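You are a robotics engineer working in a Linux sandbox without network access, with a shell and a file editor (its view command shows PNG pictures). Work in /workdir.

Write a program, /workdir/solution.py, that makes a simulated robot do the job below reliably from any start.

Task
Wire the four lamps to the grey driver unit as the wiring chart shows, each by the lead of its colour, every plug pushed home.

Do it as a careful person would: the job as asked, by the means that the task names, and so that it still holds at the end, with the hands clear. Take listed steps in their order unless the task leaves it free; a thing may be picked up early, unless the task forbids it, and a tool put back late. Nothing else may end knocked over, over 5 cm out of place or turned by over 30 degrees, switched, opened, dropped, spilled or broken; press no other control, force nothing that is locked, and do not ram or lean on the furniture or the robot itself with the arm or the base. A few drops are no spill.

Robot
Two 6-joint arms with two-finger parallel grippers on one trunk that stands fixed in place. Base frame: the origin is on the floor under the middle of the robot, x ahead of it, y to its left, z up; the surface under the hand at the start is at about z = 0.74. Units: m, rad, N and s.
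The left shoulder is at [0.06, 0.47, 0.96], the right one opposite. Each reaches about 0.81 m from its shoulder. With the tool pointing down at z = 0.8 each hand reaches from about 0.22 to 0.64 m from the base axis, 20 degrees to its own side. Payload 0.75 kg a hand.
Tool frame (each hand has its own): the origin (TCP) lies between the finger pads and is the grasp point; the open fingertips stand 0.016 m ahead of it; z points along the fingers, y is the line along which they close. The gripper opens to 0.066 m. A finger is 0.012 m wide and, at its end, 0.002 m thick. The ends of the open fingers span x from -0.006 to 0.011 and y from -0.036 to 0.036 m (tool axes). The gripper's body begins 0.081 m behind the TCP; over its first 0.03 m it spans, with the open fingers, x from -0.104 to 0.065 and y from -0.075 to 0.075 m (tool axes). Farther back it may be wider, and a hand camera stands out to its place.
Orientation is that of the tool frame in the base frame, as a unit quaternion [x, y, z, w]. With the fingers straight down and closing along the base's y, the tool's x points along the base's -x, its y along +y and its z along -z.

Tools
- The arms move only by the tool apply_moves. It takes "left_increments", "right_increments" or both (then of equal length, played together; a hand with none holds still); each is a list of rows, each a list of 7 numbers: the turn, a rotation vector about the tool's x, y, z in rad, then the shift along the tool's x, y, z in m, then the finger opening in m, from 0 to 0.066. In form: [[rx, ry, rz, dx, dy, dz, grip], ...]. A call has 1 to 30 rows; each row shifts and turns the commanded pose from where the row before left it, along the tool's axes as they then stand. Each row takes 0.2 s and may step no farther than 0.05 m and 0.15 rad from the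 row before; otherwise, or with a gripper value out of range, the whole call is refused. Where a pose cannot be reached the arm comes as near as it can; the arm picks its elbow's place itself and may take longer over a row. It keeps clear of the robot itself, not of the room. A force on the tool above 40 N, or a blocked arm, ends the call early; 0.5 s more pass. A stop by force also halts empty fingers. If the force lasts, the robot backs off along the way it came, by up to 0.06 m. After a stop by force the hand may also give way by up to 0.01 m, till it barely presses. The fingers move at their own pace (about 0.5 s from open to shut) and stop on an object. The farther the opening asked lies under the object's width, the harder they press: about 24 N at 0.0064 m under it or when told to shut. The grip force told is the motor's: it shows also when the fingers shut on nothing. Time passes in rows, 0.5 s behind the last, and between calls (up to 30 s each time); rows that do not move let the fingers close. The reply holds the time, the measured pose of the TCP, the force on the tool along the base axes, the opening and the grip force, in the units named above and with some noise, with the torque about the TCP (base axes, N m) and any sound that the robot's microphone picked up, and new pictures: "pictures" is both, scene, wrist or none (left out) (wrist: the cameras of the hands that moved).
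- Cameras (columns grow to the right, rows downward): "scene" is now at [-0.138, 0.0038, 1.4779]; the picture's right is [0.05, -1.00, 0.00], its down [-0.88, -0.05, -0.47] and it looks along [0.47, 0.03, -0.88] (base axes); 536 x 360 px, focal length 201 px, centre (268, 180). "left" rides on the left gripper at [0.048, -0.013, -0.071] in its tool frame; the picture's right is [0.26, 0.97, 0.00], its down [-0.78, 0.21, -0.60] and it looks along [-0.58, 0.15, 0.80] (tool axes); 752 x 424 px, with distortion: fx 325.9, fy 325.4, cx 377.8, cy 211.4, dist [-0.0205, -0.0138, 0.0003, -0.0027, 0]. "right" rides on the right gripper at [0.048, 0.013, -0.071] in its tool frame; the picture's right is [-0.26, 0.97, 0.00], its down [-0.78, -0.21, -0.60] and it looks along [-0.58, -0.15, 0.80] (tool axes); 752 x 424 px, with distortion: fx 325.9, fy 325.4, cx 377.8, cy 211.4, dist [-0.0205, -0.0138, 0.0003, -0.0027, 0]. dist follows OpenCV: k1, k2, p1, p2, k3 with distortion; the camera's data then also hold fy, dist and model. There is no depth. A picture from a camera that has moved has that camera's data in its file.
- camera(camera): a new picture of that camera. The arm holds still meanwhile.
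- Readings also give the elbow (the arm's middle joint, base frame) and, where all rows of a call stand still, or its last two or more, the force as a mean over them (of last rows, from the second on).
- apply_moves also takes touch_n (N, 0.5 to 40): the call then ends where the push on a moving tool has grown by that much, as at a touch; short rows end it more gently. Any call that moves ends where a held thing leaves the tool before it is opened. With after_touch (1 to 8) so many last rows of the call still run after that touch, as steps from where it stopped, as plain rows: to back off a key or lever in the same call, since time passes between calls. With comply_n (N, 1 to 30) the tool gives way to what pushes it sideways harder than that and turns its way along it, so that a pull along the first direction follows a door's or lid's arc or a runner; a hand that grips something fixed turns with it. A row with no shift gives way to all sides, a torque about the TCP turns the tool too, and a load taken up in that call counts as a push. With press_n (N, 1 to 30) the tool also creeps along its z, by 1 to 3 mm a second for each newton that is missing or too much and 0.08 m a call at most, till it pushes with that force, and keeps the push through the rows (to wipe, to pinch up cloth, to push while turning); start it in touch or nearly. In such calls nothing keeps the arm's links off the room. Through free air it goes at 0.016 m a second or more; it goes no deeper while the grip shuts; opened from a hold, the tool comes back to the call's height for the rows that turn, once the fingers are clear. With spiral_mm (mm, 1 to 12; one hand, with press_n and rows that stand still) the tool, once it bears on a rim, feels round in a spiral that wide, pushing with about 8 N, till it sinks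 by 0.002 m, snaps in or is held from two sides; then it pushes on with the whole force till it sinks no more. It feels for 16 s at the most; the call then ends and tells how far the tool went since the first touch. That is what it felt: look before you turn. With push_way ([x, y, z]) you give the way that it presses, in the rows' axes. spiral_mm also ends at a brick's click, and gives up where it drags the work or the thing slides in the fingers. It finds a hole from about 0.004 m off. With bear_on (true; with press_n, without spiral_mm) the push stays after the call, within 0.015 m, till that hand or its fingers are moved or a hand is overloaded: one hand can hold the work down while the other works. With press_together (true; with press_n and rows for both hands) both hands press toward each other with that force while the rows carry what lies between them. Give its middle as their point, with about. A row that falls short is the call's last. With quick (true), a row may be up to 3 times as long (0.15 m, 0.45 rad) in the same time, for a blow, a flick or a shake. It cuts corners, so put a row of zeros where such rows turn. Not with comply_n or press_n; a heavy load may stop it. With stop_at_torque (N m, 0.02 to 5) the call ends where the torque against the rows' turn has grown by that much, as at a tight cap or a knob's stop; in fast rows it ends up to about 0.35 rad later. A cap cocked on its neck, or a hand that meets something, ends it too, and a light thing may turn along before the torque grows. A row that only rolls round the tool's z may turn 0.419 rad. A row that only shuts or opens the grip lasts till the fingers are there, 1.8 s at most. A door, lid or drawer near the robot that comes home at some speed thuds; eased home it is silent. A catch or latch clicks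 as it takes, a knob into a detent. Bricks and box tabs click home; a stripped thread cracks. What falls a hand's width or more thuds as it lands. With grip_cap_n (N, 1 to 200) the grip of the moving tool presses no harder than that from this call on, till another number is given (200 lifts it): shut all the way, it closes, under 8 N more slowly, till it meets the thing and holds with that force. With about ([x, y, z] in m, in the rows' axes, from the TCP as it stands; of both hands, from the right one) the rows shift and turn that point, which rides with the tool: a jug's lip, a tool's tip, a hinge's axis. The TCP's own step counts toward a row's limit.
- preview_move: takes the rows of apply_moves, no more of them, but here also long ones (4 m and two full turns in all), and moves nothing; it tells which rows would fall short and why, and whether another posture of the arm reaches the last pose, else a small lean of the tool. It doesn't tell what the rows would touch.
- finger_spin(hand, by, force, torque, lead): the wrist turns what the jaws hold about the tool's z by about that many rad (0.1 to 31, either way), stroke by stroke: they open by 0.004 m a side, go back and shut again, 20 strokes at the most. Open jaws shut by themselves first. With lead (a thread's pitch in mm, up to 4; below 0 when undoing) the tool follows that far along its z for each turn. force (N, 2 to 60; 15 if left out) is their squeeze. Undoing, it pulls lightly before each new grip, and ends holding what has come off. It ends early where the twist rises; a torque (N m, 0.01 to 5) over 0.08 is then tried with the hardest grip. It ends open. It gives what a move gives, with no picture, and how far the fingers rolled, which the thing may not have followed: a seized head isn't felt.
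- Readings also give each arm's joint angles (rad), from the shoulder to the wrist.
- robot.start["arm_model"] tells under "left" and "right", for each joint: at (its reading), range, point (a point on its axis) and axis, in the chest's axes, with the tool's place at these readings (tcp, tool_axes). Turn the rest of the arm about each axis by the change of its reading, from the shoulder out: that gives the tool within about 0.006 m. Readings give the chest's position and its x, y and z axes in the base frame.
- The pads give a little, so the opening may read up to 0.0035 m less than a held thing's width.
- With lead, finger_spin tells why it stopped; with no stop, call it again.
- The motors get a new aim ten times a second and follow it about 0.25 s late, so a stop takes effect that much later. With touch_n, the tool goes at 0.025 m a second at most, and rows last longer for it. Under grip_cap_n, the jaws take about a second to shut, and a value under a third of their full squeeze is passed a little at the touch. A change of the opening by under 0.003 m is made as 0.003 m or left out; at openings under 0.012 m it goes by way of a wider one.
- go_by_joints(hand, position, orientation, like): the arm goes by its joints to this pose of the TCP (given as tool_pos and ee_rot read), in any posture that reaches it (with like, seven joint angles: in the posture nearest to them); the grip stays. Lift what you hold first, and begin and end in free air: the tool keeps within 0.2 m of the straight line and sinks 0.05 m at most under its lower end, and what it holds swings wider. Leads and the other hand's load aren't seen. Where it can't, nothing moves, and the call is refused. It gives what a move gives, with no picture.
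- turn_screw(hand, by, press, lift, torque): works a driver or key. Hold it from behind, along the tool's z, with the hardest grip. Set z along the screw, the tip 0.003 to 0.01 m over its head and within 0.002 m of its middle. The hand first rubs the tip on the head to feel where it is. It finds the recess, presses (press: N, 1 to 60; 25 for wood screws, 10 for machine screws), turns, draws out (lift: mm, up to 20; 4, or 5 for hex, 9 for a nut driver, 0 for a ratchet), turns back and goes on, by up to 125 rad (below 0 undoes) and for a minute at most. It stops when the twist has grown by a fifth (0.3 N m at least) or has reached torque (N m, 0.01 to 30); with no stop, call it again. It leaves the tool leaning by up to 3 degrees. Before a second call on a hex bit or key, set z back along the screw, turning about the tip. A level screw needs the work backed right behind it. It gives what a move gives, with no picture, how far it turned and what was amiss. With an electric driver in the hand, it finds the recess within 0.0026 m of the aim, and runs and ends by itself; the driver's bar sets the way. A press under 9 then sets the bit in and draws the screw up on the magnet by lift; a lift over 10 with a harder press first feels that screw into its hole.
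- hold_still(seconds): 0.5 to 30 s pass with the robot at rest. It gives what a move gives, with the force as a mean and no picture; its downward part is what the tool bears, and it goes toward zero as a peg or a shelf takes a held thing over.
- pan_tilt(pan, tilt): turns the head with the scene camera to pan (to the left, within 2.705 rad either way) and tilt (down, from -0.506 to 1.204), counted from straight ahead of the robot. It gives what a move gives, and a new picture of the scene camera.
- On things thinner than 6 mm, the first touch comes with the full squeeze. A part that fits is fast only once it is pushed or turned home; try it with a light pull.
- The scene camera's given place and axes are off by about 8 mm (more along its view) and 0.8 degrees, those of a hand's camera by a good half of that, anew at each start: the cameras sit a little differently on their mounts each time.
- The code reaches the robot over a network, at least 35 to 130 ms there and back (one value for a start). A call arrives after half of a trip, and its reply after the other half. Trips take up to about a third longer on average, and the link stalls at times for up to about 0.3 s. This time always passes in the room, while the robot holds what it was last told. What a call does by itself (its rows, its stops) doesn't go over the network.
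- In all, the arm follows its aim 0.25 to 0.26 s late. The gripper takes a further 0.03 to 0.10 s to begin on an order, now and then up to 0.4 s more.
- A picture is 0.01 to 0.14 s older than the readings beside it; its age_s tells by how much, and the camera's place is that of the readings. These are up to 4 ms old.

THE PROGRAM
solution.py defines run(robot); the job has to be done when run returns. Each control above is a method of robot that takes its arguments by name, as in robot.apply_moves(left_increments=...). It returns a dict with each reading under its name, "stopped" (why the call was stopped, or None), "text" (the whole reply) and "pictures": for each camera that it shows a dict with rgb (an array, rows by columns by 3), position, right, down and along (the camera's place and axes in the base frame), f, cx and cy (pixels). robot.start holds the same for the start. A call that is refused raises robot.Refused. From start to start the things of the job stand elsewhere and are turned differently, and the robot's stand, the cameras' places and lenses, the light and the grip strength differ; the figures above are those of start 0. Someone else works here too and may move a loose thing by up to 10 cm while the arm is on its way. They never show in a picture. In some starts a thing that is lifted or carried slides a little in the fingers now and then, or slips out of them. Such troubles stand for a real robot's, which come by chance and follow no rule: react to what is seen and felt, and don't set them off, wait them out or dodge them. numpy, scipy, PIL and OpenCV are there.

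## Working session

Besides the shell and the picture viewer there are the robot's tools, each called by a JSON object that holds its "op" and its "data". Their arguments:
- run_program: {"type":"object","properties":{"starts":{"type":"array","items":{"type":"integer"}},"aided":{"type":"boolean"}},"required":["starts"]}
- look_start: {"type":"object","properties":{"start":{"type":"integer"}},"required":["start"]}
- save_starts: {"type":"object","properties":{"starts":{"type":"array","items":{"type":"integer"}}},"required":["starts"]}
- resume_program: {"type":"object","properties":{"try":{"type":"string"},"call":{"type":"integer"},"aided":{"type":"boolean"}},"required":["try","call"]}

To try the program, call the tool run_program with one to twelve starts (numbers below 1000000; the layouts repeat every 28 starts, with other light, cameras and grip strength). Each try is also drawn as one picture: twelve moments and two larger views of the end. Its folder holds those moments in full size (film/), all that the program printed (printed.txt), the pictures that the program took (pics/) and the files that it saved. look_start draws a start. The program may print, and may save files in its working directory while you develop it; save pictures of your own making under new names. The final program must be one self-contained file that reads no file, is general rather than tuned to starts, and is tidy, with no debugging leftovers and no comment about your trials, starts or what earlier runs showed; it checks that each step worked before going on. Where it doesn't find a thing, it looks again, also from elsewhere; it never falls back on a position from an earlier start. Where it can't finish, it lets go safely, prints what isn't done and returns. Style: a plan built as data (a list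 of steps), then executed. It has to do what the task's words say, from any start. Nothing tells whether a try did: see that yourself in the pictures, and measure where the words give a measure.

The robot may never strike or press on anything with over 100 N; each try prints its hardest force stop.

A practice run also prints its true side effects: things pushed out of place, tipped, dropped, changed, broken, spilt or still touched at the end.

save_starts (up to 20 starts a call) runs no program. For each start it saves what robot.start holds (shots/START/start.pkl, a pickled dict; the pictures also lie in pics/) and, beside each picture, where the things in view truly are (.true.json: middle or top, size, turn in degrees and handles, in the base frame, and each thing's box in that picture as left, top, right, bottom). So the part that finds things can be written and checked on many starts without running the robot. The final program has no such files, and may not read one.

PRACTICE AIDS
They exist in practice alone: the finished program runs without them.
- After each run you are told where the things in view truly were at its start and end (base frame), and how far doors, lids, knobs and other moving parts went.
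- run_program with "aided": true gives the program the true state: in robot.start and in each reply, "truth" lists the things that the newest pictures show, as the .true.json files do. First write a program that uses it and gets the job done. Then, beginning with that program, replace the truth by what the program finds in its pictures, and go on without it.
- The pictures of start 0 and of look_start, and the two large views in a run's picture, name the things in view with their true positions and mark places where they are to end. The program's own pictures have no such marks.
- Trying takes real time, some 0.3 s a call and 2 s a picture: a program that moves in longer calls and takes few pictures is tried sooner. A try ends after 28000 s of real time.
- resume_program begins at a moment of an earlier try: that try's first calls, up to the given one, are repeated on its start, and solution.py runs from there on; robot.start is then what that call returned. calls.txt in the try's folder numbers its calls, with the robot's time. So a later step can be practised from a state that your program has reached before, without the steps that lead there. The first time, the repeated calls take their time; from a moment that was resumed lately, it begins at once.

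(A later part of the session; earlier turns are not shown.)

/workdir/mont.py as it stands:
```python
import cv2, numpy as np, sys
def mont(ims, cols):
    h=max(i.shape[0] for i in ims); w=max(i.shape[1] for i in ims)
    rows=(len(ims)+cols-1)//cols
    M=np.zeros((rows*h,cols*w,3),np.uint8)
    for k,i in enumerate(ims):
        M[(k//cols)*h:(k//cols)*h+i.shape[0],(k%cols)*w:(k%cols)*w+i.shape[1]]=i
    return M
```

View /workdir/v/a.png

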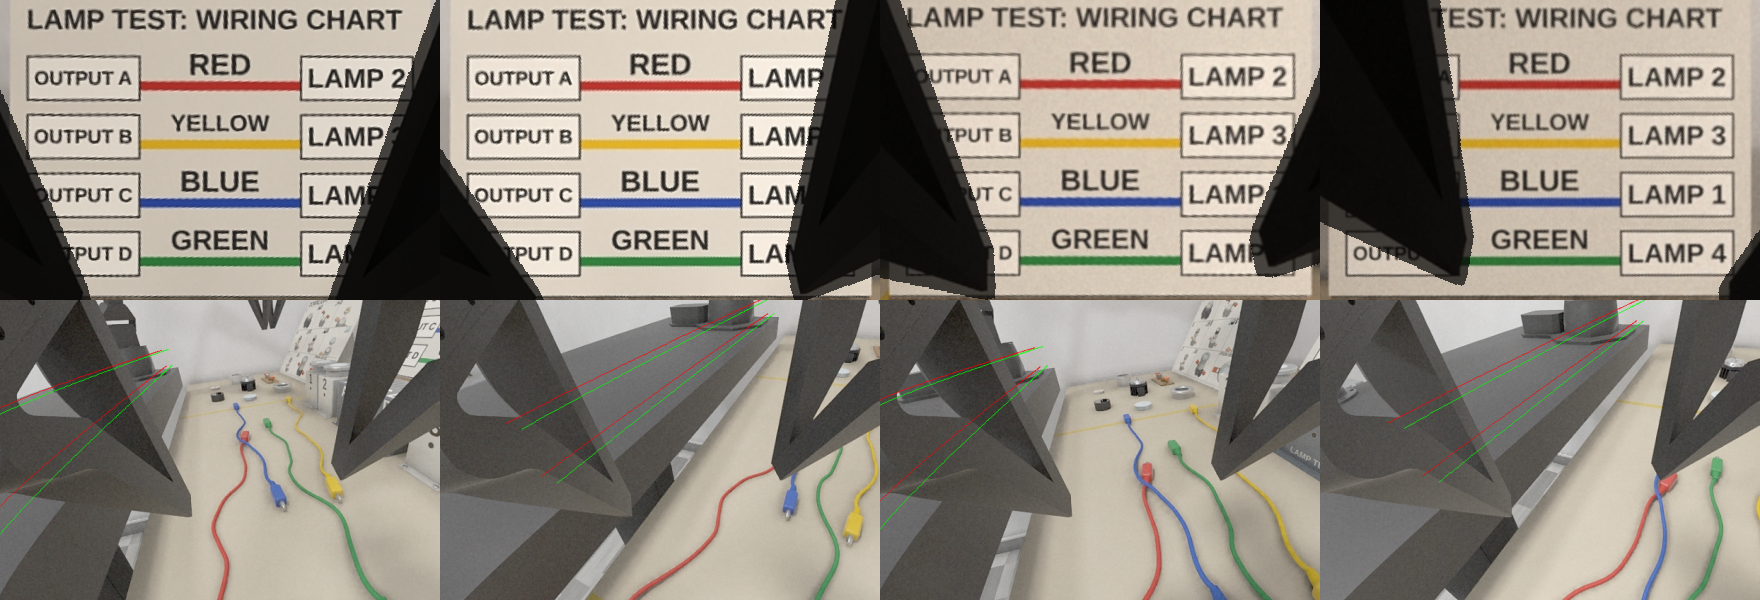

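```bash
cd /workdir && ls && wc -l src/* && cat src/a_core.py
```

```text
G.pkl
dev.py
exp1.py
exp2.py
face.pkl
face.py
fing.py
fitarm.py
glyfit.py
kin.py
lay.py
lib0.py
lib1.py
mont.py
o.sh
pics
prog.py
rect.py
runs
sfm.py
sheet.py
shots
solution.py
src
start0
t1.py
t10.py
t11.py
t2.py
t3.py
t4.py
t5.py
t6.py
t7.py
t8.py
t9.py
v
  233 src/a_core.py
  181 src/b_rig.py
  193 src/c_plug.py
   28 src/z_rec.py
  635 total
"""Wire the four lamps to the driver unit as the wiring chart shows."""
import itertools
from dataclasses import dataclass, field

import cv2
import numpy as np
from scipy.optimize import least_squares
from scipy.spatial.transform import Rotation

MM = 0.001
EX, EY, EZ = np.eye(3)
SIDES = {"left": 1, "right": -1}
JOINTS = [0, 1, 3, 4, 5, 6]  # the joint readings that belong to real joints
OPEN = 0.066

# One finger as a wedge in the tool frame, y counted outward from its pad.
FINGER = MM * np.array([(7.2, 0.5, 18.8), (7.2, 2.5, 18.8), (-2.2, 0.5, 17.4), (-2.2, 2.5, 17.4),
                        (-27, 7, -50), (18, 12, -50), (28, 31, -50), (-27, 45, -50)])


class Failed(Exception):
    """A step did not work; the message says how."""


# ---------------------------------------------------------------- geometry

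def turn(vector):
    return cv2.Rodrigues(np.asarray(vector, float))[0]


def turn_vector(matrix):
    return Rotation.from_matrix(matrix).as_rotvec()


def attitude(yaw=0.0, tilt=0.0, roll=0.0):
    """Tool axes, fingers down, then tilted ahead, rolled and yawed (degrees)."""
    yaw, tilt, roll = np.radians([yaw, tilt, roll])
    return turn(EZ * yaw) @ turn(EX * roll) @ turn(-EY * tilt) @ np.diag([-1.0, 1.0, -1.0])


def unit(vector):
    return vector / np.linalg.norm(vector, axis=-1, keepdims=True)


def plane_grid(corner, across, down, size, step):
    """Points of a picture-like grid on a plane; size is (columns, rows)."""
    u, v = np.meshgrid(np.arange(size[0]) * step, np.arange(size[1]) * step)
    return corner + u[..., None] * across + v[..., None] * down


class Chain:
    """Kinematics of one arm."""

    def __init__(self, model, chest):
        self.home = np.array(model["at"])[JOINTS]
        self.limits = np.array(model["range"])[JOINTS]
        self.points = np.array(model["point"])[JOINTS] + chest
        self.axes = unit(np.array(model["axis"])[JOINTS])
        self.tcp = np.array(model["tcp"]) + chest
        self.tool = Rotation.from_matrix(np.array(model["tool_axes"]).T).as_matrix()

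    def links(self, q):
        """Tool position and axes, and each joint's point and axis."""
        R, t, points, axes = np.eye(3), np.zeros(3), [], []
        for point, axis, angle in zip(self.points, self.axes, q - self.home):
            points.append(R @ point + t)
            axes.append(R @ axis)
            R = R @ turn(axis * angle)
            t = points[-1] - R @ point
        return R @ self.tcp + t, R @ self.tool, np.array(points), np.array(axes)

    def pose(self, q):
        return self.links(q)[:2]

    def jacobian(self, q):
        p, R, points, axes = self.links(q)
        return p, R, np.vstack([np.cross(axes, p - points).T, axes.T])

    def solve(self, p, R, q):
        """Joint angles near q that give the pose, or None."""
        for _ in range(40):
            at, axes, J = self.jacobian(q)
            error = np.r_[p - at, turn_vector(R @ axes.T)]
            if np.abs(error).max() < 1e-6:
                return q
            step = np.linalg.solve(J.T @ J + 1e-6 * np.eye(6), J.T @ error)
            q = q + step * min(1.0, 0.4 / np.abs(step).max())
        return None


class View:
    """A picture of a hand camera, placed by its arm's present calibration."""

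    def __init__(self, arm, picture):
        self.arm, self.q, self.opening = arm, arm.q, arm.opening
        self.rgb = picture["rgb"]
        self.focal = np.array([picture["f"], picture["fy"]])
        self.centre = np.array([picture["cx"], picture["cy"]]) - 0.5
        self.lens = picture["dist"]
        self.marks = {}
        self.place(arm.errors)

    def place(self, errors):
        self.tcp, self.tool = self.arm.chain.pose(self.q + errors[:6])
        offset, axes = self.arm.mount
        self.position = self.tcp + self.tool @ (offset + errors[9:12])
        self.axes = self.tool @ turn(errors[6:9]) @ axes

    def project(self, points):
        local = (points - self.position) @ self.axes
        depth = np.maximum(local[..., 2], 1e-3)
        x, y = local[..., 0] / depth, local[..., 1] / depth
        k1, k2, p1, p2 = self.lens[:4]
        r2 = np.minimum(x * x + y * y, 2.5)
        radial = 1 + k1 * r2 + k2 * r2 * r2
        x, y = np.clip(x, -9, 9), np.clip(y, -9, 9)
        return self.centre + self.focal * np.stack([
            x * radial + 2 * p1 * x * y + p2 * (r2 + 2 * x * x),
            y * radial + 2 * p2 * x * y + p1 * (r2 + 2 * y * y)], -1)

    def finger(self, side):
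        return self.tcp + (FINGER + EY * self.opening / 2) * [1, side, 1] @ self.tool.T

    def free(self, margin, blockers=None):
        """Mask of the pixels clear of the blockers (convex point sets; both fingers if left out)."""
        mask = np.ones(self.rgb.shape[:2], np.uint8)
        for points in [self.finger(1), self.finger(-1)] if blockers is None else blockers:
            cv2.fillConvexPoly(mask, cv2.convexHull(np.round(self.project(points)).astype(np.int32)), 0)
        return cv2.erode(mask, np.ones((2 * margin + 1,) * 2, np.uint8))

    def sample(self, image, points):
        """An image of this view's size, read where the view shows a grid of points."""
        pixels = self.project(points).astype(np.float32)
        return cv2.remap(image.astype(np.float32), pixels, None, cv2.INTER_LINEAR)

    def unwarp(self, grid, margin=4):
        """The colours at the grid's points, and which of the points are seen."""
        return self.sample(self.rgb, grid), self.sample(self.free(margin), grid) > 0.99


# -------------------------------------------------------------------- arms

class Arm:
    """One arm. Poses given to it and read from it are true, calibrated poses."""

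    def __init__(self, robot, name):
        start = robot.start
        self.robot, self.name, self.side = robot, name, SIDES[name]
        self.chain = Chain(start["arm_model"][name], np.array(start["chest position"]))
        self.errors = np.zeros(12)  # six joint offsets, the camera's turn and its shift
        self.table_colour = None  # as this arm's camera shows it
        self.take(start)
        self.command, self.grip = self.read, OPEN
        picture, (p, R) = start["pictures"][name], self.read
        axes = np.array([picture["right"], picture["down"], picture["along"]]).T
        self.mount = R.T @ (picture["position"] - p), Rotation.from_matrix(R.T @ axes).as_matrix()

    def take(self, reply):
        def get(key):
            return np.array(reply[f"{self.name}_{key}"])
        self.read = get("tool_pos"), Rotation.from_quat(get("ee_rot")).as_matrix()
        angles = get("joint angles")[JOINTS]
        refined = self.chain.solve(*self.read, angles)
        self.q = angles if refined is None or np.abs(refined - angles).max() > 0.03 else refined
        self.force, self.opening = get("force"), float(get("opening"))
        self.text, self.stopped = reply["text"], reply["stopped"]

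    @property
    def pose(self):
        return self.chain.pose(self.q + self.errors[:6])

    @property
    def lag(self):
        """How far the commanded position lies ahead of the tool."""
        return self.command[0] - self.read[0]

    def posture(self, p, R):
        """True joint angles for a pose, elbow up, or None where there is little margin."""
        wrist = p - 0.2 * R[:, 2] - self.chain.points[1]
        bearing = -self.side * np.arctan2(wrist[1], wrist[0])
        yaw = np.arctan2(-R[0, 1], R[1, 1])
        q = self.chain.solve(p, R, np.array([bearing, 0.6, 1.4, 0.0, 1.1, bearing + self.side * yaw]))
        if q is None or q[2] > 2.75 or q[4] < 0.25:
            return None
        inside = (q > self.chain.limits[:, 0] + 0.1) & (q < self.chain.limits[:, 1] - 0.1)
        return q if inside.all() else None

    def rows_to(self, p, R, pace):
        """Rows that bring the commanded pose, as the motors count it, straight to p, R."""
        at, axes = self.command
        spin = turn_vector(axes.T @ R)
        count = int(np.ceil(max(np.linalg.norm(p - at) / pace, np.linalg.norm(spin) / 0.14, 1e-9)))
        rows = []
        for _ in range(count):
            rows.append([*(spin / count).tolist(), *(axes.T @ (p - at) / count).tolist(), self.grip])
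            axes = axes @ turn(spin / count)
        self.command = p, R
        return rows

    def play(self, rows, **options):
        """Run rows; False if the robot stopped them."""
        for first in range(0, len(rows), 30):
            self.take(self.robot.apply_moves(
                **{f"{self.name}_increments": rows[first:first + 30]}, **options))
            if self.stopped:
                self.command = self.read
                return False
        return True

    def go(self, *poses, pace=0.03):
        """Move in straight lines through the poses."""
        rows = []
        for p, R in poses:
            q = self.posture(p, R)
            if q is None:
                raise Failed(f"the {self.name} hand cannot reach {np.round(p, 3)}")
            rows += self.rows_to(*self.chain.pose(q - self.errors[:6]), pace)
        if not self.play(rows):
            raise Failed(f"the {self.name} hand was stopped: {self.stopped}")

    def shift(self, step, pace=0.03):
        """Shift the commanded position; False if the robot stopped the move."""
        return self.play(self.rows_to(self.command[0] + step, self.command[1], pace))

        self.grip = opening
        self.play([[0.0] * 6 + [opening]] * 2)

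    def look(self):
        still = {f"{self.name}_increments": [[0.0] * 6 + [self.grip]]}
        reply = self.robot.apply_moves(**still, pictures="wrist")
        self.take(reply)
        return View(self, reply["pictures"][self.name])
```

```bash
cd /workdir && cat src/b_rig.py src/c_plug.py
```

```text
# ------------------------------------------------- the driver and the lamps

# How far each socket lies to the left of the driver's middle.
SOCKETS = {"1": 0.2, "2": 0.13, "A": 0.054, "B": 0.018,
           "C": -0.018, "D": -0.054, "3": -0.13, "4": -0.2}
SOCKET_HEIGHT = 0.0415  # above the table
LABEL_RISE = 0.0225  # from a socket up to the middle of its label
TABLE_ABOUT = 0.74

# Pen strokes of the printed characters, in hundredths of their height.
STROKES = {
    "1": [[(-22, 34), (3, 44), (3, -40)], [(-23, -40), (28, -40)]],
    "2": [[(-25, 31), (-15, 42), (6, 44), (20, 37), (23, 21), (16, 6), (-17, -22), (-27, -41),
           (26, -41)]],
    "3": [[(-25, 31), (-14, 42), (12, 42), (23, 25), (12, 3), (-5, 2), (12, 1), (26, -20),
           (17, -39), (-10, -42), (-26, -29)]],
    "4": [[(17, -41), (17, 44), (9, 42), (-30, -21), (32, -21)]],
    "A": [[(-35, -41), (-6, 42), (6, 42), (36, -41)], [(-24, -15), (24, -15)]],
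    "B": [[(-33, 3), (15, 3), (31, 21), (28, 36), (11, 43), (-34, 43), (-34, -40), (15, -40),
           (35, -31), (36, -13), (16, 3)]],
    "C": [[(34, 29), (18, 41), (-7, 42), (-27, 33), (-36, 12), (-33, -20), (-19, -36), (2, -42),
           (21, -38), (34, -25)]],
    "D": [[(-34, 42), (7, 42), (29, 28), (36, 0), (27, -27), (7, -40), (-34, -41), (-34, 42)]],
}


def glyph(name, height, size, blur):
    """A character's ink, centred on a canvas of (columns, rows); all in pixels."""
    fine = 8
    canvas = np.zeros((size[1] * fine, size[0] * fine), np.uint8)
    middle = (np.array(size) * fine - 1) / 2
    for stroke in STROKES[name]:
        points = middle + np.array(stroke) * [1, -1] * height * fine / 100
        cv2.polylines(canvas, [np.round(points * 16).astype(np.int32)], False, 255,
                      round(0.18 * height * fine), cv2.LINE_AA, 4)
    ink = cv2.resize(canvas.astype(np.float32) / 255, size, interpolation=cv2.INTER_AREA)
    return cv2.GaussianBlur(ink, (0, 0), blur)


def label_picture(name, step):
    """A socket's label: dark on a lamp, light on the driver."""
    height, shade = (0.0215, -1) if name.isdigit() else (0.019, 1)
    half = round(0.012 / step)
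    return shade * glyph(name, height / step, (2 * half + 1,) * 2, max(0.7, 0.6 * MM / step))


def correlate(image, seen, template, least_seen):
    """Normalised correlation over the seen pixels; zero where too little is seen."""
    def total(a, b):
        return cv2.matchTemplate(a.astype(np.float32), b.astype(np.float32), cv2.TM_CCORR)
    image = (image - image.mean()) * seen
    ones = np.ones_like(template)
    count = np.maximum(total(seen, ones), 1)
    mean_image, mean_template = total(image, ones) / count, total(seen, template) / count
    spread_image = total(image ** 2, ones) / count - mean_image ** 2
    spread_template = total(seen, template ** 2) / count - mean_template ** 2
    shared = total(image, template) / count - mean_image * mean_template
    score = shared / np.sqrt(np.maximum(spread_image, 4) * np.maximum(spread_template, 0.01))
    return score * (count >= least_seen * template.size)


def peak(score):
    """Height and sub-pixel (column, row) of the best score; height 0 if it lies on the border."""
    row, column = np.unravel_index(score.argmax(), score.shape)
    if not (0 < row < score.shape[0] - 1 and 0 < column < score.shape[1] - 1):
        return 0.0, np.zeros(2)
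    lines = score[row, column - 1:column + 2], score[row - 1:row + 2, column]
    if min(line.min() for line in lines) <= 0:
        return 0.0, np.zeros(2)
    offset = [(a - c) / (2 * (a - 2 * b + c) - 1e-9) for a, b, c in lines]
    return float(score[row, column]), np.array([column, row]) + offset


def search_plane(view, middle, across, down, template, step, reach, least_seen=0.9):
    """Score and place of the template on a plane, within reach of where it is expected."""
    border = round(reach / step)
    size = np.array(template.shape[::-1]) + 2 * border
    half = (size - 1) / 2 * step
    colours, seen = view.unwarp(plane_grid(middle - half[0] * across - half[1] * down,
                                           across, down, size, step))
    if not seen.any():
        return 0.0, middle
    score, at = peak(correlate(colours.mean(2), seen, template, least_seen))
    return score, middle + (at[0] - border) * step * across + (at[1] - border) * step * down


class Rig:
    """The row of driver and lamps: the middle of its sockets and the way it faces."""

    def __init__(self, numbers):
        self.numbers = np.array(numbers, float)
        self.middle, self.yaw = self.numbers[:3], self.numbers[3]
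        self.inward, self.leftward, _ = turn(EZ * self.yaw).T
        self.table = self.middle[2] - SOCKET_HEIGHT

    def socket(self, name):
        return self.middle + SOCKETS[name] * self.leftward

    def label(self, name):
        return self.socket(name) + LABEL_RISE * EZ

    def mark_labels(self, view, reach):
        """Note in the view at which pixels it shows the labels."""
        view.marks = {}
        for name in SOCKETS:
            if unit(self.label(name) - view.position) @ self.inward > 0.4:
                score, at = search_plane(view, self.label(name), -self.leftward, -EZ,
                                         label_picture(name, 0.5 * MM), 0.5 * MM, reach)
                if score > 0.72:
                    view.marks[name] = view.project(at)


def spot_labels(view):
    """Search a whole picture for the row of labels; note them and return a rough Rig, or None."""
    step, width, height = 1.25 * MM, 800, 120
    templates = {name: label_picture(name, step) for name in SOCKETS}
    half, best = len(templates["A"]) // 2, (0.0,)
    for depth in np.arange(0.42, 0.61, 0.02):
        grid = plane_grid(np.array([depth, 0.5, TABLE_ABOUT + 0.14]), -EY, -EZ, (width, height), step)
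        colours, seen = view.unwarp(grid, margin=12)
        scores = {name: correlate(colours.mean(2), seen, template, 0.85)
                  for name, template in templates.items()}
        votes = {name: cv2.dilate(np.maximum(score - 0.5, 0), np.ones((5, 7)))
                 for name, score in scores.items()}
        for slope in np.linspace(-0.12, 0.12, 9):
            shifts = {name: np.round(np.array([1, slope]) * SOCKETS[name] / step) for name in SOCKETS}
            total = sum(cv2.warpAffine(votes[name], np.c_[np.eye(2), shifts[name]], votes[name].shape[::-1])
                        for name in SOCKETS)
            if total.max() > best[0]:
                best = total.max(), np.array(cv2.minMaxLoc(total)[3]), shifts, scores, grid
    if best[0] < 0.8:
        return None
    _, middle, shifts, scores, grid = best
    for name, score in scores.items():
        column, row = np.maximum(middle - shifts[name] - 4, 0).astype(int)
        window = score[row:row + 9, column:column + 9]
        if window.size and window.max() > 0.65:
            across, down = cv2.minMaxLoc(window)[3]
            view.marks[name] = view.project(grid[row + down + half, column + across + half])
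    if len(view.marks) < 3:
        view.marks = {}
        return None
    x, y, _ = grid[middle[1] + half, middle[0] + half]
    return Rig([x, y, TABLE_ABOUT + SOCKET_HEIGHT, 0.0])


def calibrate(rig, arms, views):
    """Fit the rig's place and the arms' errors to the labels marked in the views."""
    spread = np.r_[np.radians([0.7, 0.5, 0.5, 2.5, 1.5, 1.5, 0.5, 0.5, 0.4]), [0.003] * 3]
    scale = np.r_[0.01, 0.01, 0.002, 0.05, np.tile(spread, len(arms))]
    marked = [view for view in views if view.marks]

    def misfit(scaled):
        numbers = scaled * scale
        trial = Rig(numbers[:4])
        parts = [[(trial.table - TABLE_ABOUT) / scale[2]], scaled[3:]]
        for view in marked:
            view.place(numbers[4:].reshape(-1, 12)[arms.index(view.arm)])
            points = np.array([trial.label(name) for name in view.marks])
            noise = np.hypot(0.3, 0.08 / np.linalg.norm(points - view.position, axis=1))
            errors = (view.project(points) - list(view.marks.values())) / noise[:, None]
            parts.append((errors / (1 + (errors / 3) ** 2) ** 0.25).ravel())
        return np.concatenate(parts)

    start = np.concatenate([rig.numbers] + [arm.errors for arm in arms])
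    numbers = least_squares(misfit, start / scale, max_nfev=30, ftol=1e-4).x * scale
    for arm, errors in zip(arms, numbers[4:].reshape(-1, 12)):
        arm.errors = errors
    for view in views:
        view.place(view.arm.errors)
    return Rig(numbers[:4])


def viewpoint(arm, target, R, distance, below=0.0):
    """Tool pose from which the camera shows the target, so many degrees under its axis."""
    offset, axes = arm.mount
    _, down, along = (R @ axes).T
    ray = along * np.cos(np.radians(below)) - down * np.sin(np.radians(below))
    return target - distance * ray - R @ offset, R


# --------------------------------------------------------- leads and plugs

# The leads' colours, divided by the table's colour.
COLOURS = {"red": (0.98, 0.33, 0.35), "yellow": (1.1, 0.95, 0.25),
           "green": (0.31, 0.72, 0.44), "blue": (0.3, 0.46, 1.11)}
PLUG_HALF = 0.0065  # half the width of a plug's body
PIN_TIP = 0.025  # ahead of the plug's middle
PIN_LENGTH = 0.010


def plug_shape(front=15.0, rear=-12.1, half=6.4, radius=2.6, wide=4.45, narrow=3.0, end=-25.0):
    """Surface points of the rounded body and of the boot; x runs toward the pin."""
    ball = unit(np.array([p for p in itertools.product((0, 1, 2), repeat=3) if max(p) == 2], float))
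    body = [np.array([(front + rear) / 2, 0, 0]) + np.array(signs) * (
        np.array([(front - rear) / 2, half, half]) - radius + radius * ball)
        for signs in itertools.product((1, -1), repeat=3)]
    angles = np.linspace(0, 2 * np.pi, 24, endpoint=False)
    boot = [np.c_[np.full(24, x), r * np.cos(angles), r * np.sin(angles)]
            for x, r in ((rear, wide), (end, narrow))]
    return MM * np.concatenate(body), MM * np.concatenate(boot)


BODY, BOOT = plug_shape()


@dataclass(eq=False)
class Plug:
    colour: str
    middle: np.ndarray
    axes: np.ndarray  # columns: toward the pin, to its left, up
    match: float = 0.0  # how much of its outline the pictures bear out

    @property
    def tip(self):
        return self.middle + PIN_TIP * self.axes[:, 0]

    @property
    def heading(self):
        return np.degrees(np.arctan2(self.axes[1, 0], self.axes[0, 0]))

    def points(self, shape):
        return self.middle + shape @ self.axes.T

    def moved(self, change):
        """The plug shifted and turned along its own axes."""
        return Plug(self.colour, self.points(change[:3]), self.axes @ turn(change[3:]))


def tint(colours, name):
    """A linear measure of one lead colour: 1 on the lead, 0 on the table in any light."""
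    way = np.array(COLOURS[name]) - np.mean(COLOURS[name])
    return colours @ (way / (way @ way))


def colour_shares(colours):
    """For each lead colour, how surely each pixel has it."""
    chroma = colours - colours.mean(-1, keepdims=True)
    strength = np.linalg.norm(chroma, axis=-1) + 1e-6
    shares = {}
    for name, colour in COLOURS.items():
        alike = chroma @ unit(np.array(colour) - np.mean(colour)) / strength
        vivid = tint(colours, name) * max(colour) / (colours.max(-1) + 0.02)
        low, high = (0.72, 0.88) if name == "yellow" else (0.35, 0.6)  # the table's tape is a paler yellow
        shares[name] = (np.clip((alike - 0.85) / 0.08, 0, 1) * np.clip((vivid - low) / (high - low), 0, 1)
                        * np.clip(strength / 0.06 - 1, 0, 1)).astype(np.float32)
    return shares


class TableMap:
    """The table from above, put together from views."""

    STEP = 1.25 * MM

    def __init__(self, views, corner, size, blockers=()):
        self.corner = corner
        self.grid = plane_grid(corner, -EY, -EX, np.round(np.array(size) / self.STEP).astype(int), self.STEP)
        total, weights = 0.0, 0.0
        for view in views:
            free = view.free(4, [view.finger(1), view.finger(-1), *blockers])
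            inset = cv2.distanceTransform(np.pad(free, 1), cv2.DIST_L2, 3)[1:-1, 1:-1]
            rays = view.position - self.grid
            distance = np.linalg.norm(rays, axis=2)
            weight = (view.sample(np.minimum(inset / 30, 1), self.grid) * rays[..., 2] / distance ** 2) ** 6
            total = total + weight[..., None] * view.sample(view.rgb, self.grid) / view.arm.table_colour
            weights = weights + weight
        self.seen = weights > 1e-9
        self.colours = (total / np.maximum(weights, 1e-12)[..., None]).astype(np.float32)
        self.shares = {name: share * self.seen for name, share in colour_shares(self.colours).items()}

    def plugs(self, colour):
        """Places that look like a plug of this colour, best first."""
        own = self.shares[colour]
        others = np.max([share for name, share in self.shares.items() if name != colour], 0)
        rows, columns = np.nonzero(cv2.blur(own + 0.6 * others, (7, 7)) * (cv2.blur(own, (11, 11)) > 0.2) > 0.6)
        own, others = (np.lib.stride_tricks.sliding_window_view(np.pad(share, 22), (45, 45))[rows, columns]
                       .reshape(-1, 45 * 45) for share in (own, others))
        left, ahead = (values.reshape(-1, 1) for values in np.meshgrid(*[np.arange(22, -23, -1) * self.STEP / MM] * 2))
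        headings = np.radians(np.arange(0, 360, 10))
        x = ahead * np.cos(headings) + left * np.sin(headings)
        y = np.abs(left * np.cos(headings) - ahead * np.sin(headings))
        body, boot, sides, front = (area / area.sum(0) for area in (
            (np.abs(x - 1.5) < 13) & (y < 6), (np.abs(x + 18) < 6) & (y < 3),
            (np.abs(x + 2) < 20) & (np.abs(y - 11.5) < 2.5), (np.abs(x - 22) < 4) & (y < 7)))
        scores = (own + 0.4 * others) @ (0.8 * body + 0.2 * boot) - own @ (0.7 * sides + 0.5 * front)
        found = []
        while len(found) < 6 and scores.size and scores.max() > 0.55:
            k, heading = np.unravel_index(scores.argmax(), scores.shape)
            found.append(Plug(colour, self.grid[rows[k], columns[k]], turn(EZ * headings[heading]), scores.max()))
            scores[np.hypot(rows - rows[k], columns - columns[k]) < 0.022 / self.STEP] = 0
        return found


def outline(plug, view):
    """Points of the plug's shape on its outline in the view, with their pixels and outward normals."""
    shapes = BODY, BOOT
    projected = [view.project(plug.points(shape)).astype(np.float32) for shape in shapes]
    hulls = [cv2.convexHull(pixels, returnPoints=False)[:, 0] for pixels in projected]
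    parts = []
    for shape, pixels, hull, other in zip(shapes, projected, hulls, (projected[1][hulls[1]], projected[0][hulls[0]])):
        ring = np.r_[hull, hull[0]]
        edges = np.diff(pixels[ring], axis=0)
        run = np.r_[0, np.cumsum(np.linalg.norm(edges, axis=1))]
        at = np.arange(0, run[-1], max(2.0, run[-1] / 400))
        points = np.array([np.interp(at, run, values) for values in shape[ring].T]).T
        spots = view.project(plug.points(points))
        normals = unit(edges[np.searchsorted(run, at, "right") - 1][:, ::-1] * [1, -1])
        normals *= np.sign(np.sum(normals * (spots - pixels.mean(0)), 1))[:, None]
        keep = np.array([cv2.pointPolygonTest(other, tuple(spot), True) < -1.5 for spot in spots.tolist()], bool)
        keep &= points[:, 0] > BOOT[:, 0].min() + 1.5 * MM
        parts.append((points[keep], spots[keep], normals[keep]))
    return [np.concatenate(part) for part in zip(*parts)]


def find_edges(image, spots, normals, reach):
    """How far along each normal the colour ends, and how clear that end is (0 to 1)."""
    offsets = np.arange(-reach - 3, reach + 3.1, 0.5)
    pixels = (spots[:, None] + offsets[:, None] * normals[:, None]).astype(np.float32)
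    profile = cv2.remap(image, pixels, None, cv2.INTER_LINEAR, borderMode=cv2.BORDER_REPLICATE)
    count = len(offsets) - 12
    inner, outer = (sum(profile[:, k:k + count] for k in ks) / 3 for ks in ((1, 2, 3), (9, 10, 11)))
    merit = (inner - outer) * (1 - 0.4 * (offsets[6:-6] / reach) ** 2) - 0.3 * np.maximum(outer, 0)
    rows, best = np.arange(len(spots)), merit.argmax(1)
    inner, outer = inner[rows, best], outer[rows, best]
    fall = np.maximum(inner - outer, 1e-3)
    window = profile[rows[:, None], best[:, None] + np.arange(2, 11)]
    covered = np.clip((window - outer[:, None]) / fall[:, None], 0, 1).sum(1)
    return offsets[best + 6] + 0.5 * covered - 2.25, np.clip((fall - 0.08) / 0.2, 0, 1)


def fit_plug(guess, views, spread, held=False, start=None):
    """Fit a plug's outline to the views; spread tells how far it may lie from the guess."""
    images = [cv2.GaussianBlur(tint(view.rgb / view.arm.table_colour, guess.colour).astype(np.float32),
                               (0, 0), 0.7) for view in views]
    # A held plug lies in front of the finger that is farther from the camera.
    masks = [np.pad(view.free(2, [view.finger(-view.arm.side)] if held else None)[4:-4, 4:-4], 4)
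             for view in views]
    change, match = np.zeros(6) if start is None else start.copy(), 0.0
    for reach in (9, 7, 5, 4, 3, 2.5, 2.5):
        plug, slopes, gaps, clear, count = guess.moved(change), [], [], [], 0
        for view, image, mask in zip(views, images, masks):
            points, spots, normals = outline(plug, view)
            shown = view.sample(mask, plug.points(points)[None])[0] > 0.99 if len(points) else []
            if np.sum(shown) < 8:
                continue
            points, spots, normals, count = points[shown], spots[shown], normals[shown], count + shown.sum()
            size = np.clip(0.1 / np.linalg.norm(plug.middle - view.position), 0.5, 1)
            gap, weight = find_edges(image, spots, normals, max(2.5, round(reach * size)))
            gaps.append(gap)
            clear.append(weight)
            slopes.append(np.array([np.sum((view.project(guess.moved(change + nudge).points(points)) - spots)
                                           * normals, 1) / 0.01 for nudge in 0.01 * np.diag(spread)]).T)
        if count < 20:
            return Plug(guess.colour, plug.middle, plug.axes)
        slopes, gaps, clear = (np.concatenate(part) for part in (slopes, gaps, clear))
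        step = np.zeros(6)
        for _ in range(4):
            weights = clear / (1 + ((gaps - slopes @ step) / (0.3 * reach)) ** 2) ** 2
            weighted = slopes.T * weights
            step = np.linalg.solve(weighted @ slopes + np.eye(6), weighted @ gaps - change / spread)
        change = change + step * spread
        match = float(np.mean((clear > 0.3) * np.exp(-((gaps - slopes @ step) / 1.5) ** 2)))
    plug = guess.moved(change)
    plug.match = match
    return plug


def table_colour(views, rig):
    """The bare table's colour in the views of one camera."""
    grid = plane_grid(rig.middle + [-0.04, 0.25, -SOCKET_HEIGHT], -EY, -EX, (100, 48), 0.005)
    return np.median(np.concatenate([colours[seen] for colours, seen in
                                     (view.unwarp(grid) for view in views)]), 0)
```

```bash
cd /workdir && cat src/z_rec.py dev.py exp1.py; ls runs
```

```text
# ---- development recorder (not part of the final program)
import pickle as _pickle, traceback as _tb, time as _time
_OUT = open("out.txt", "w")
_REC = []
def dbg(*a):
    print(f"[{len(_REC)}]", *[np.round(x, 4) if isinstance(x, (float, np.ndarray)) else x for x in a], file=_OUT, flush=True)
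class _Recorder:
    def __init__(s, robot):
        s._r = robot; s.start = robot.start; s.Refused = robot.Refused
    def __getattr__(s, name):
        def call(**kw):
            r = getattr(s._r, name)(**kw)
            slim = dict(r); slim["pictures"] = {c: {k: v for k, v in p.items() if k != "rgb"} for c, p in (r.get("pictures") or {}).items()}
            _REC.append((name, kw, slim))
            return r
        return call
_run = run
def run(robot):
    np.set_printoptions(suppress=True, linewidth=200)
    t0 = _time.time(); c0 = _time.process_time()
    try:
        _run(_Recorder(robot))
    except Exception:
        dbg(_tb.format_exc()); print(_tb.format_exc()[-200:])
    dbg("calls", len(_REC), "real", round(_time.time() - t0), "cpu", round(_time.process_time() - c0))
    _pickle.dump((robot.start, _REC), open("rec.pkl", "wb"))
import pickle,numpy as np,cv2,glob,sys,types
from mont import mont
np.set_printoptions(precision=3,suppress=True,linewidth=170)
src=''.join(open(f).read() for f in sorted(glob.glob('src/[a-y]_*.py')))
open('prog.py','w').write(src)
from prog import *
import prog
def fake(s):
    return types.SimpleNamespace(start=pickle.load(open(f'shots/{s%28}/start.pkl','rb')))
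def oldviews(run,arms):
    out=[]
    for e in pickle.load(open(f'runs/{run}_start0/log.pkl','rb')):
        r=e[4]
        for h in arms:
            if h in (r['pictures'] or {}) and h==e[1]:
                arms[h].take(r); out.append(View(arms[h],r['pictures'][h]))
    return out
E0={'left':np.r_[np.radians([0.37,0.23,0.09,-2.,0.24,-1.48,0.29,0.11,0.04]),-4.71e-3,.75e-3,2.94e-3],'right':np.r_[np.radians([-0.05,-0.05,0.28,1.36,-1.1,1.66,0.47,-0.43,0.03]),1.77e-3,1.07e-3,-3.83e-3]}
def bgr(a): return np.ascontiguousarray(np.clip(a,0,255).astype(np.uint8)[...,::-1])
def flip(a): return np.ascontiguousarray(a[::-1,::-1])
def load(d):
    """start, calls of a recorded run; pictures are read lazily"""
    d=glob.glob(f'runs/{d}')[0]; start,rec=pickle.load(open(d+'/rec.pkl','rb')); return d,start,rec
def reply(d,rec,i):
    r=dict(rec[i][2]); out={}
    for c,p in r['pictures'].items():
        fs=sorted((f for f in glob.glob(f'{d}/pics/*_{c}.png') if not f.split('/')[-1].startswith('000')),key=lambda f:int(f.split('/')[-1].split('_')[0]))
        k=sum(c in x[2]['pictures'] for x in rec[:i]); out[c]=dict(p,rgb=cv2.imread(fs[k])[...,::-1].copy())
    r['pictures']=out; return r
def runviews(name):
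    d,start,rec=load(name); rb=types.SimpleNamespace(start=start); A={h:Arm(rb,h) for h in SIDES}; V={}
    for i,c in enumerate(rec):
        for h in c[2]['pictures']:
            if h in A:
                r=reply(d,rec,i); A[h].take(r); V[i+1]=View(A[h],r['pictures'][h]); V[i+1].truth=r.get('truth',[]); V[i+1].n=i+1
    return A,V
def calibrated(name):
    import os
    A,V=runviews(name); arms=list(A.values()); d=glob.glob(f'runs/{name}')[0]
    if os.path.exists(d+'/cal.pkl'):
        n,E,M=pickle.load(open(d+'/cal.pkl','rb')); rig=Rig(n)
        for h in A: A[h].errors=E[h]
        for k,v in V.items(): v.marks=M[k]; v.place(v.arm.errors)
        return A,V,rig
    txt=open(d+'/out.txt').read().split('\n'); ks=[int(l[1:l.index(']')]) for l in txt if ' cal ' in l or 'first' in l]; rig=None; used=[]
    for k in ks:
        v=V[k]; v.place(v.arm.errors)
        if not any(u.arm is v.arm for u in used): r=spot_labels(v); rig=rig or r
        else: rig.mark_labels(v,0.025 if not v.arm.errors.any() else 0.012)
        used.append(v); rig=calibrate(rig,arms,used)
    for v in used: rig.mark_labels(v,0.003)
    rig=calibrate(rig,arms,list(V.values()))
    pickle.dump((rig.numbers,{h:A[h].errors for h in A},{k:v.marks for k,v in V.items()}),open(d+'/cal.pkl','wb'))
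    return A,V,rig
RUNS=['013*','015_start15','015_start21','015_start24']
def tagged(name,tag):
    return [(int(l[1:l.index(']')]),l) for l in open(glob.glob('runs/'+name)[0]+'/out.txt').read().split('\n') if tag in l]
def crop(plug,v,size=(280,224),half=0.035,gain=1.15,draw=True):
    u=v.project(plug.middle); s=326*half/np.linalg.norm(plug.middle-v.position); k=s/(size[0]/2); o=u+[s,s*size[1]/size[0]]
    im=cv2.warpAffine(bgr(v.rgb*gain),np.array([[-k,0,o[0]],[0,-k,o[1]]]),size,flags=cv2.INTER_CUBIC|cv2.WARP_INVERSE_MAP)
    if draw:
        for p in outline(plug,v)[1]: cv2.circle(im,tuple(np.round((o-p)/k).astype(int)),0,(255,255,255),-1)
        cv2.drawMarker(im,tuple(np.round((o-v.project(plug.tip))/k).astype(int)),(255,0,255),0,7)
    return im


def run(robot):
    arms=[Arm(robot,h) for h in SIDES]; views=[]; rig=None
    def park(a): a.go((np.array([0.30,0.40*a.side,1.0]),attitude()))
    park(arms[1])
    for a in arms:
        s=a.side
        a.go((np.array([0.37,0.05*s,0.96]),attitude(0,35)))
        v=a.look(); rig=rig or spot_labels(v); (v.marks or rig.mark_labels(v,0.025)); views.append(v); rig=calibrate(rig,arms,views); dbg('first',list(v.marks),rig.numbers)
        for yaw,tilt,roll,dist,below,aim in ((0,35,0,.27,24,.08),(-35,28,0,.22,0,.02),(-45,30,0,.17,5,.14),(-10,30,-22,.15,0,.02),(0,30,0,.14,0,.16),(35,25,0,.19,0,.22),(15,20,-25,.2,8,.12),(-15,25,20,.2,0,.18),(0,0,0,.2,0,.14),(-60,35,-10,.24,20,.05),(0,35,0,.25,-12,.1),(0,42,-10,.27,24,.06)):
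            y=np.clip(s*aim+0.4*rig.middle[1]-rig.middle[1],-.18,.18)
            p,R=viewpoint(a,rig.middle+y*rig.leftward+LABEL_RISE*EZ,attitude(yaw*s,tilt,roll*s),dist,below)
            if a.posture(p,R) is None or p[0]<0.285 or p[2]<0.79: dbg('skip',yaw,tilt,roll,p); continue
            a.go((p,R)); v=a.look(); rig.mark_labels(v,0.012); views.append(v); rig=calibrate(rig,arms,views); dbg('cal',yaw,tilt,roll,p,list(v.marks),rig.numbers)
        dbg(a.name,np.degrees(a.errors[:9]),a.errors[9:])
        T={}
        for x,y,z,yaw,tilt in ((0.33,0.06,0.96,0,-15),(0.33,0.24,0.96,0,-15),(0.29,0.15,0.95,0,-35),(0.36,0.15,0.96,0,0)):
            a.go((np.array([x,s*y+0.4*rig.middle[1],z]),attitude(yaw*s,tilt))); r=robot.apply_moves(**{a.name+'_increments':[[0]*6+[OPEN]]},pictures='wrist'); dbg('survey')
            for t in r['truth']: T[t['name'],tuple(t['centre'])]=t
        n=0
        for (name,c),t in T.items():
            if not name.endswith('plug') or n>=3: continue
            lead=[u for (m,_),u in T.items() if m==name.replace('plug','lead')]
            if not lead: continue
            c=np.array(c); e=min(lead[0]['corners'],key=lambda q:np.linalg.norm(q-c)); d=c-e; yaw=np.degrees(np.arctan2(d[1],d[0])); R=attitude(yaw,30); d=unit(d*[1,1,0])
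            p=np.array([c[0],c[1],rig.table+0.017])-0.004*d
            if c[0]<0.26 or c[0]>0.42 or any(a.posture(p+EZ*h,R) is None for h in (0.02,0.14)): continue
            n+=1
            a.go((p+EZ*0.14,R),(p+EZ*0.06-d*0.01,R)); a.look(); dbg('hover',name,c)
            a.grip=0.034; a.go((p+EZ*0.028,R)); a.look(); dbg('low',name,c); a.grip=OPEN; a.go((p+EZ*0.14,R))
        park(a)
002_start1
004_start0
005_start0
006_start0
007_start0
008_start0
009_start0
010_start0
011_start0
013_start9
015_start15
015_start21
015_start24
016_start0
```

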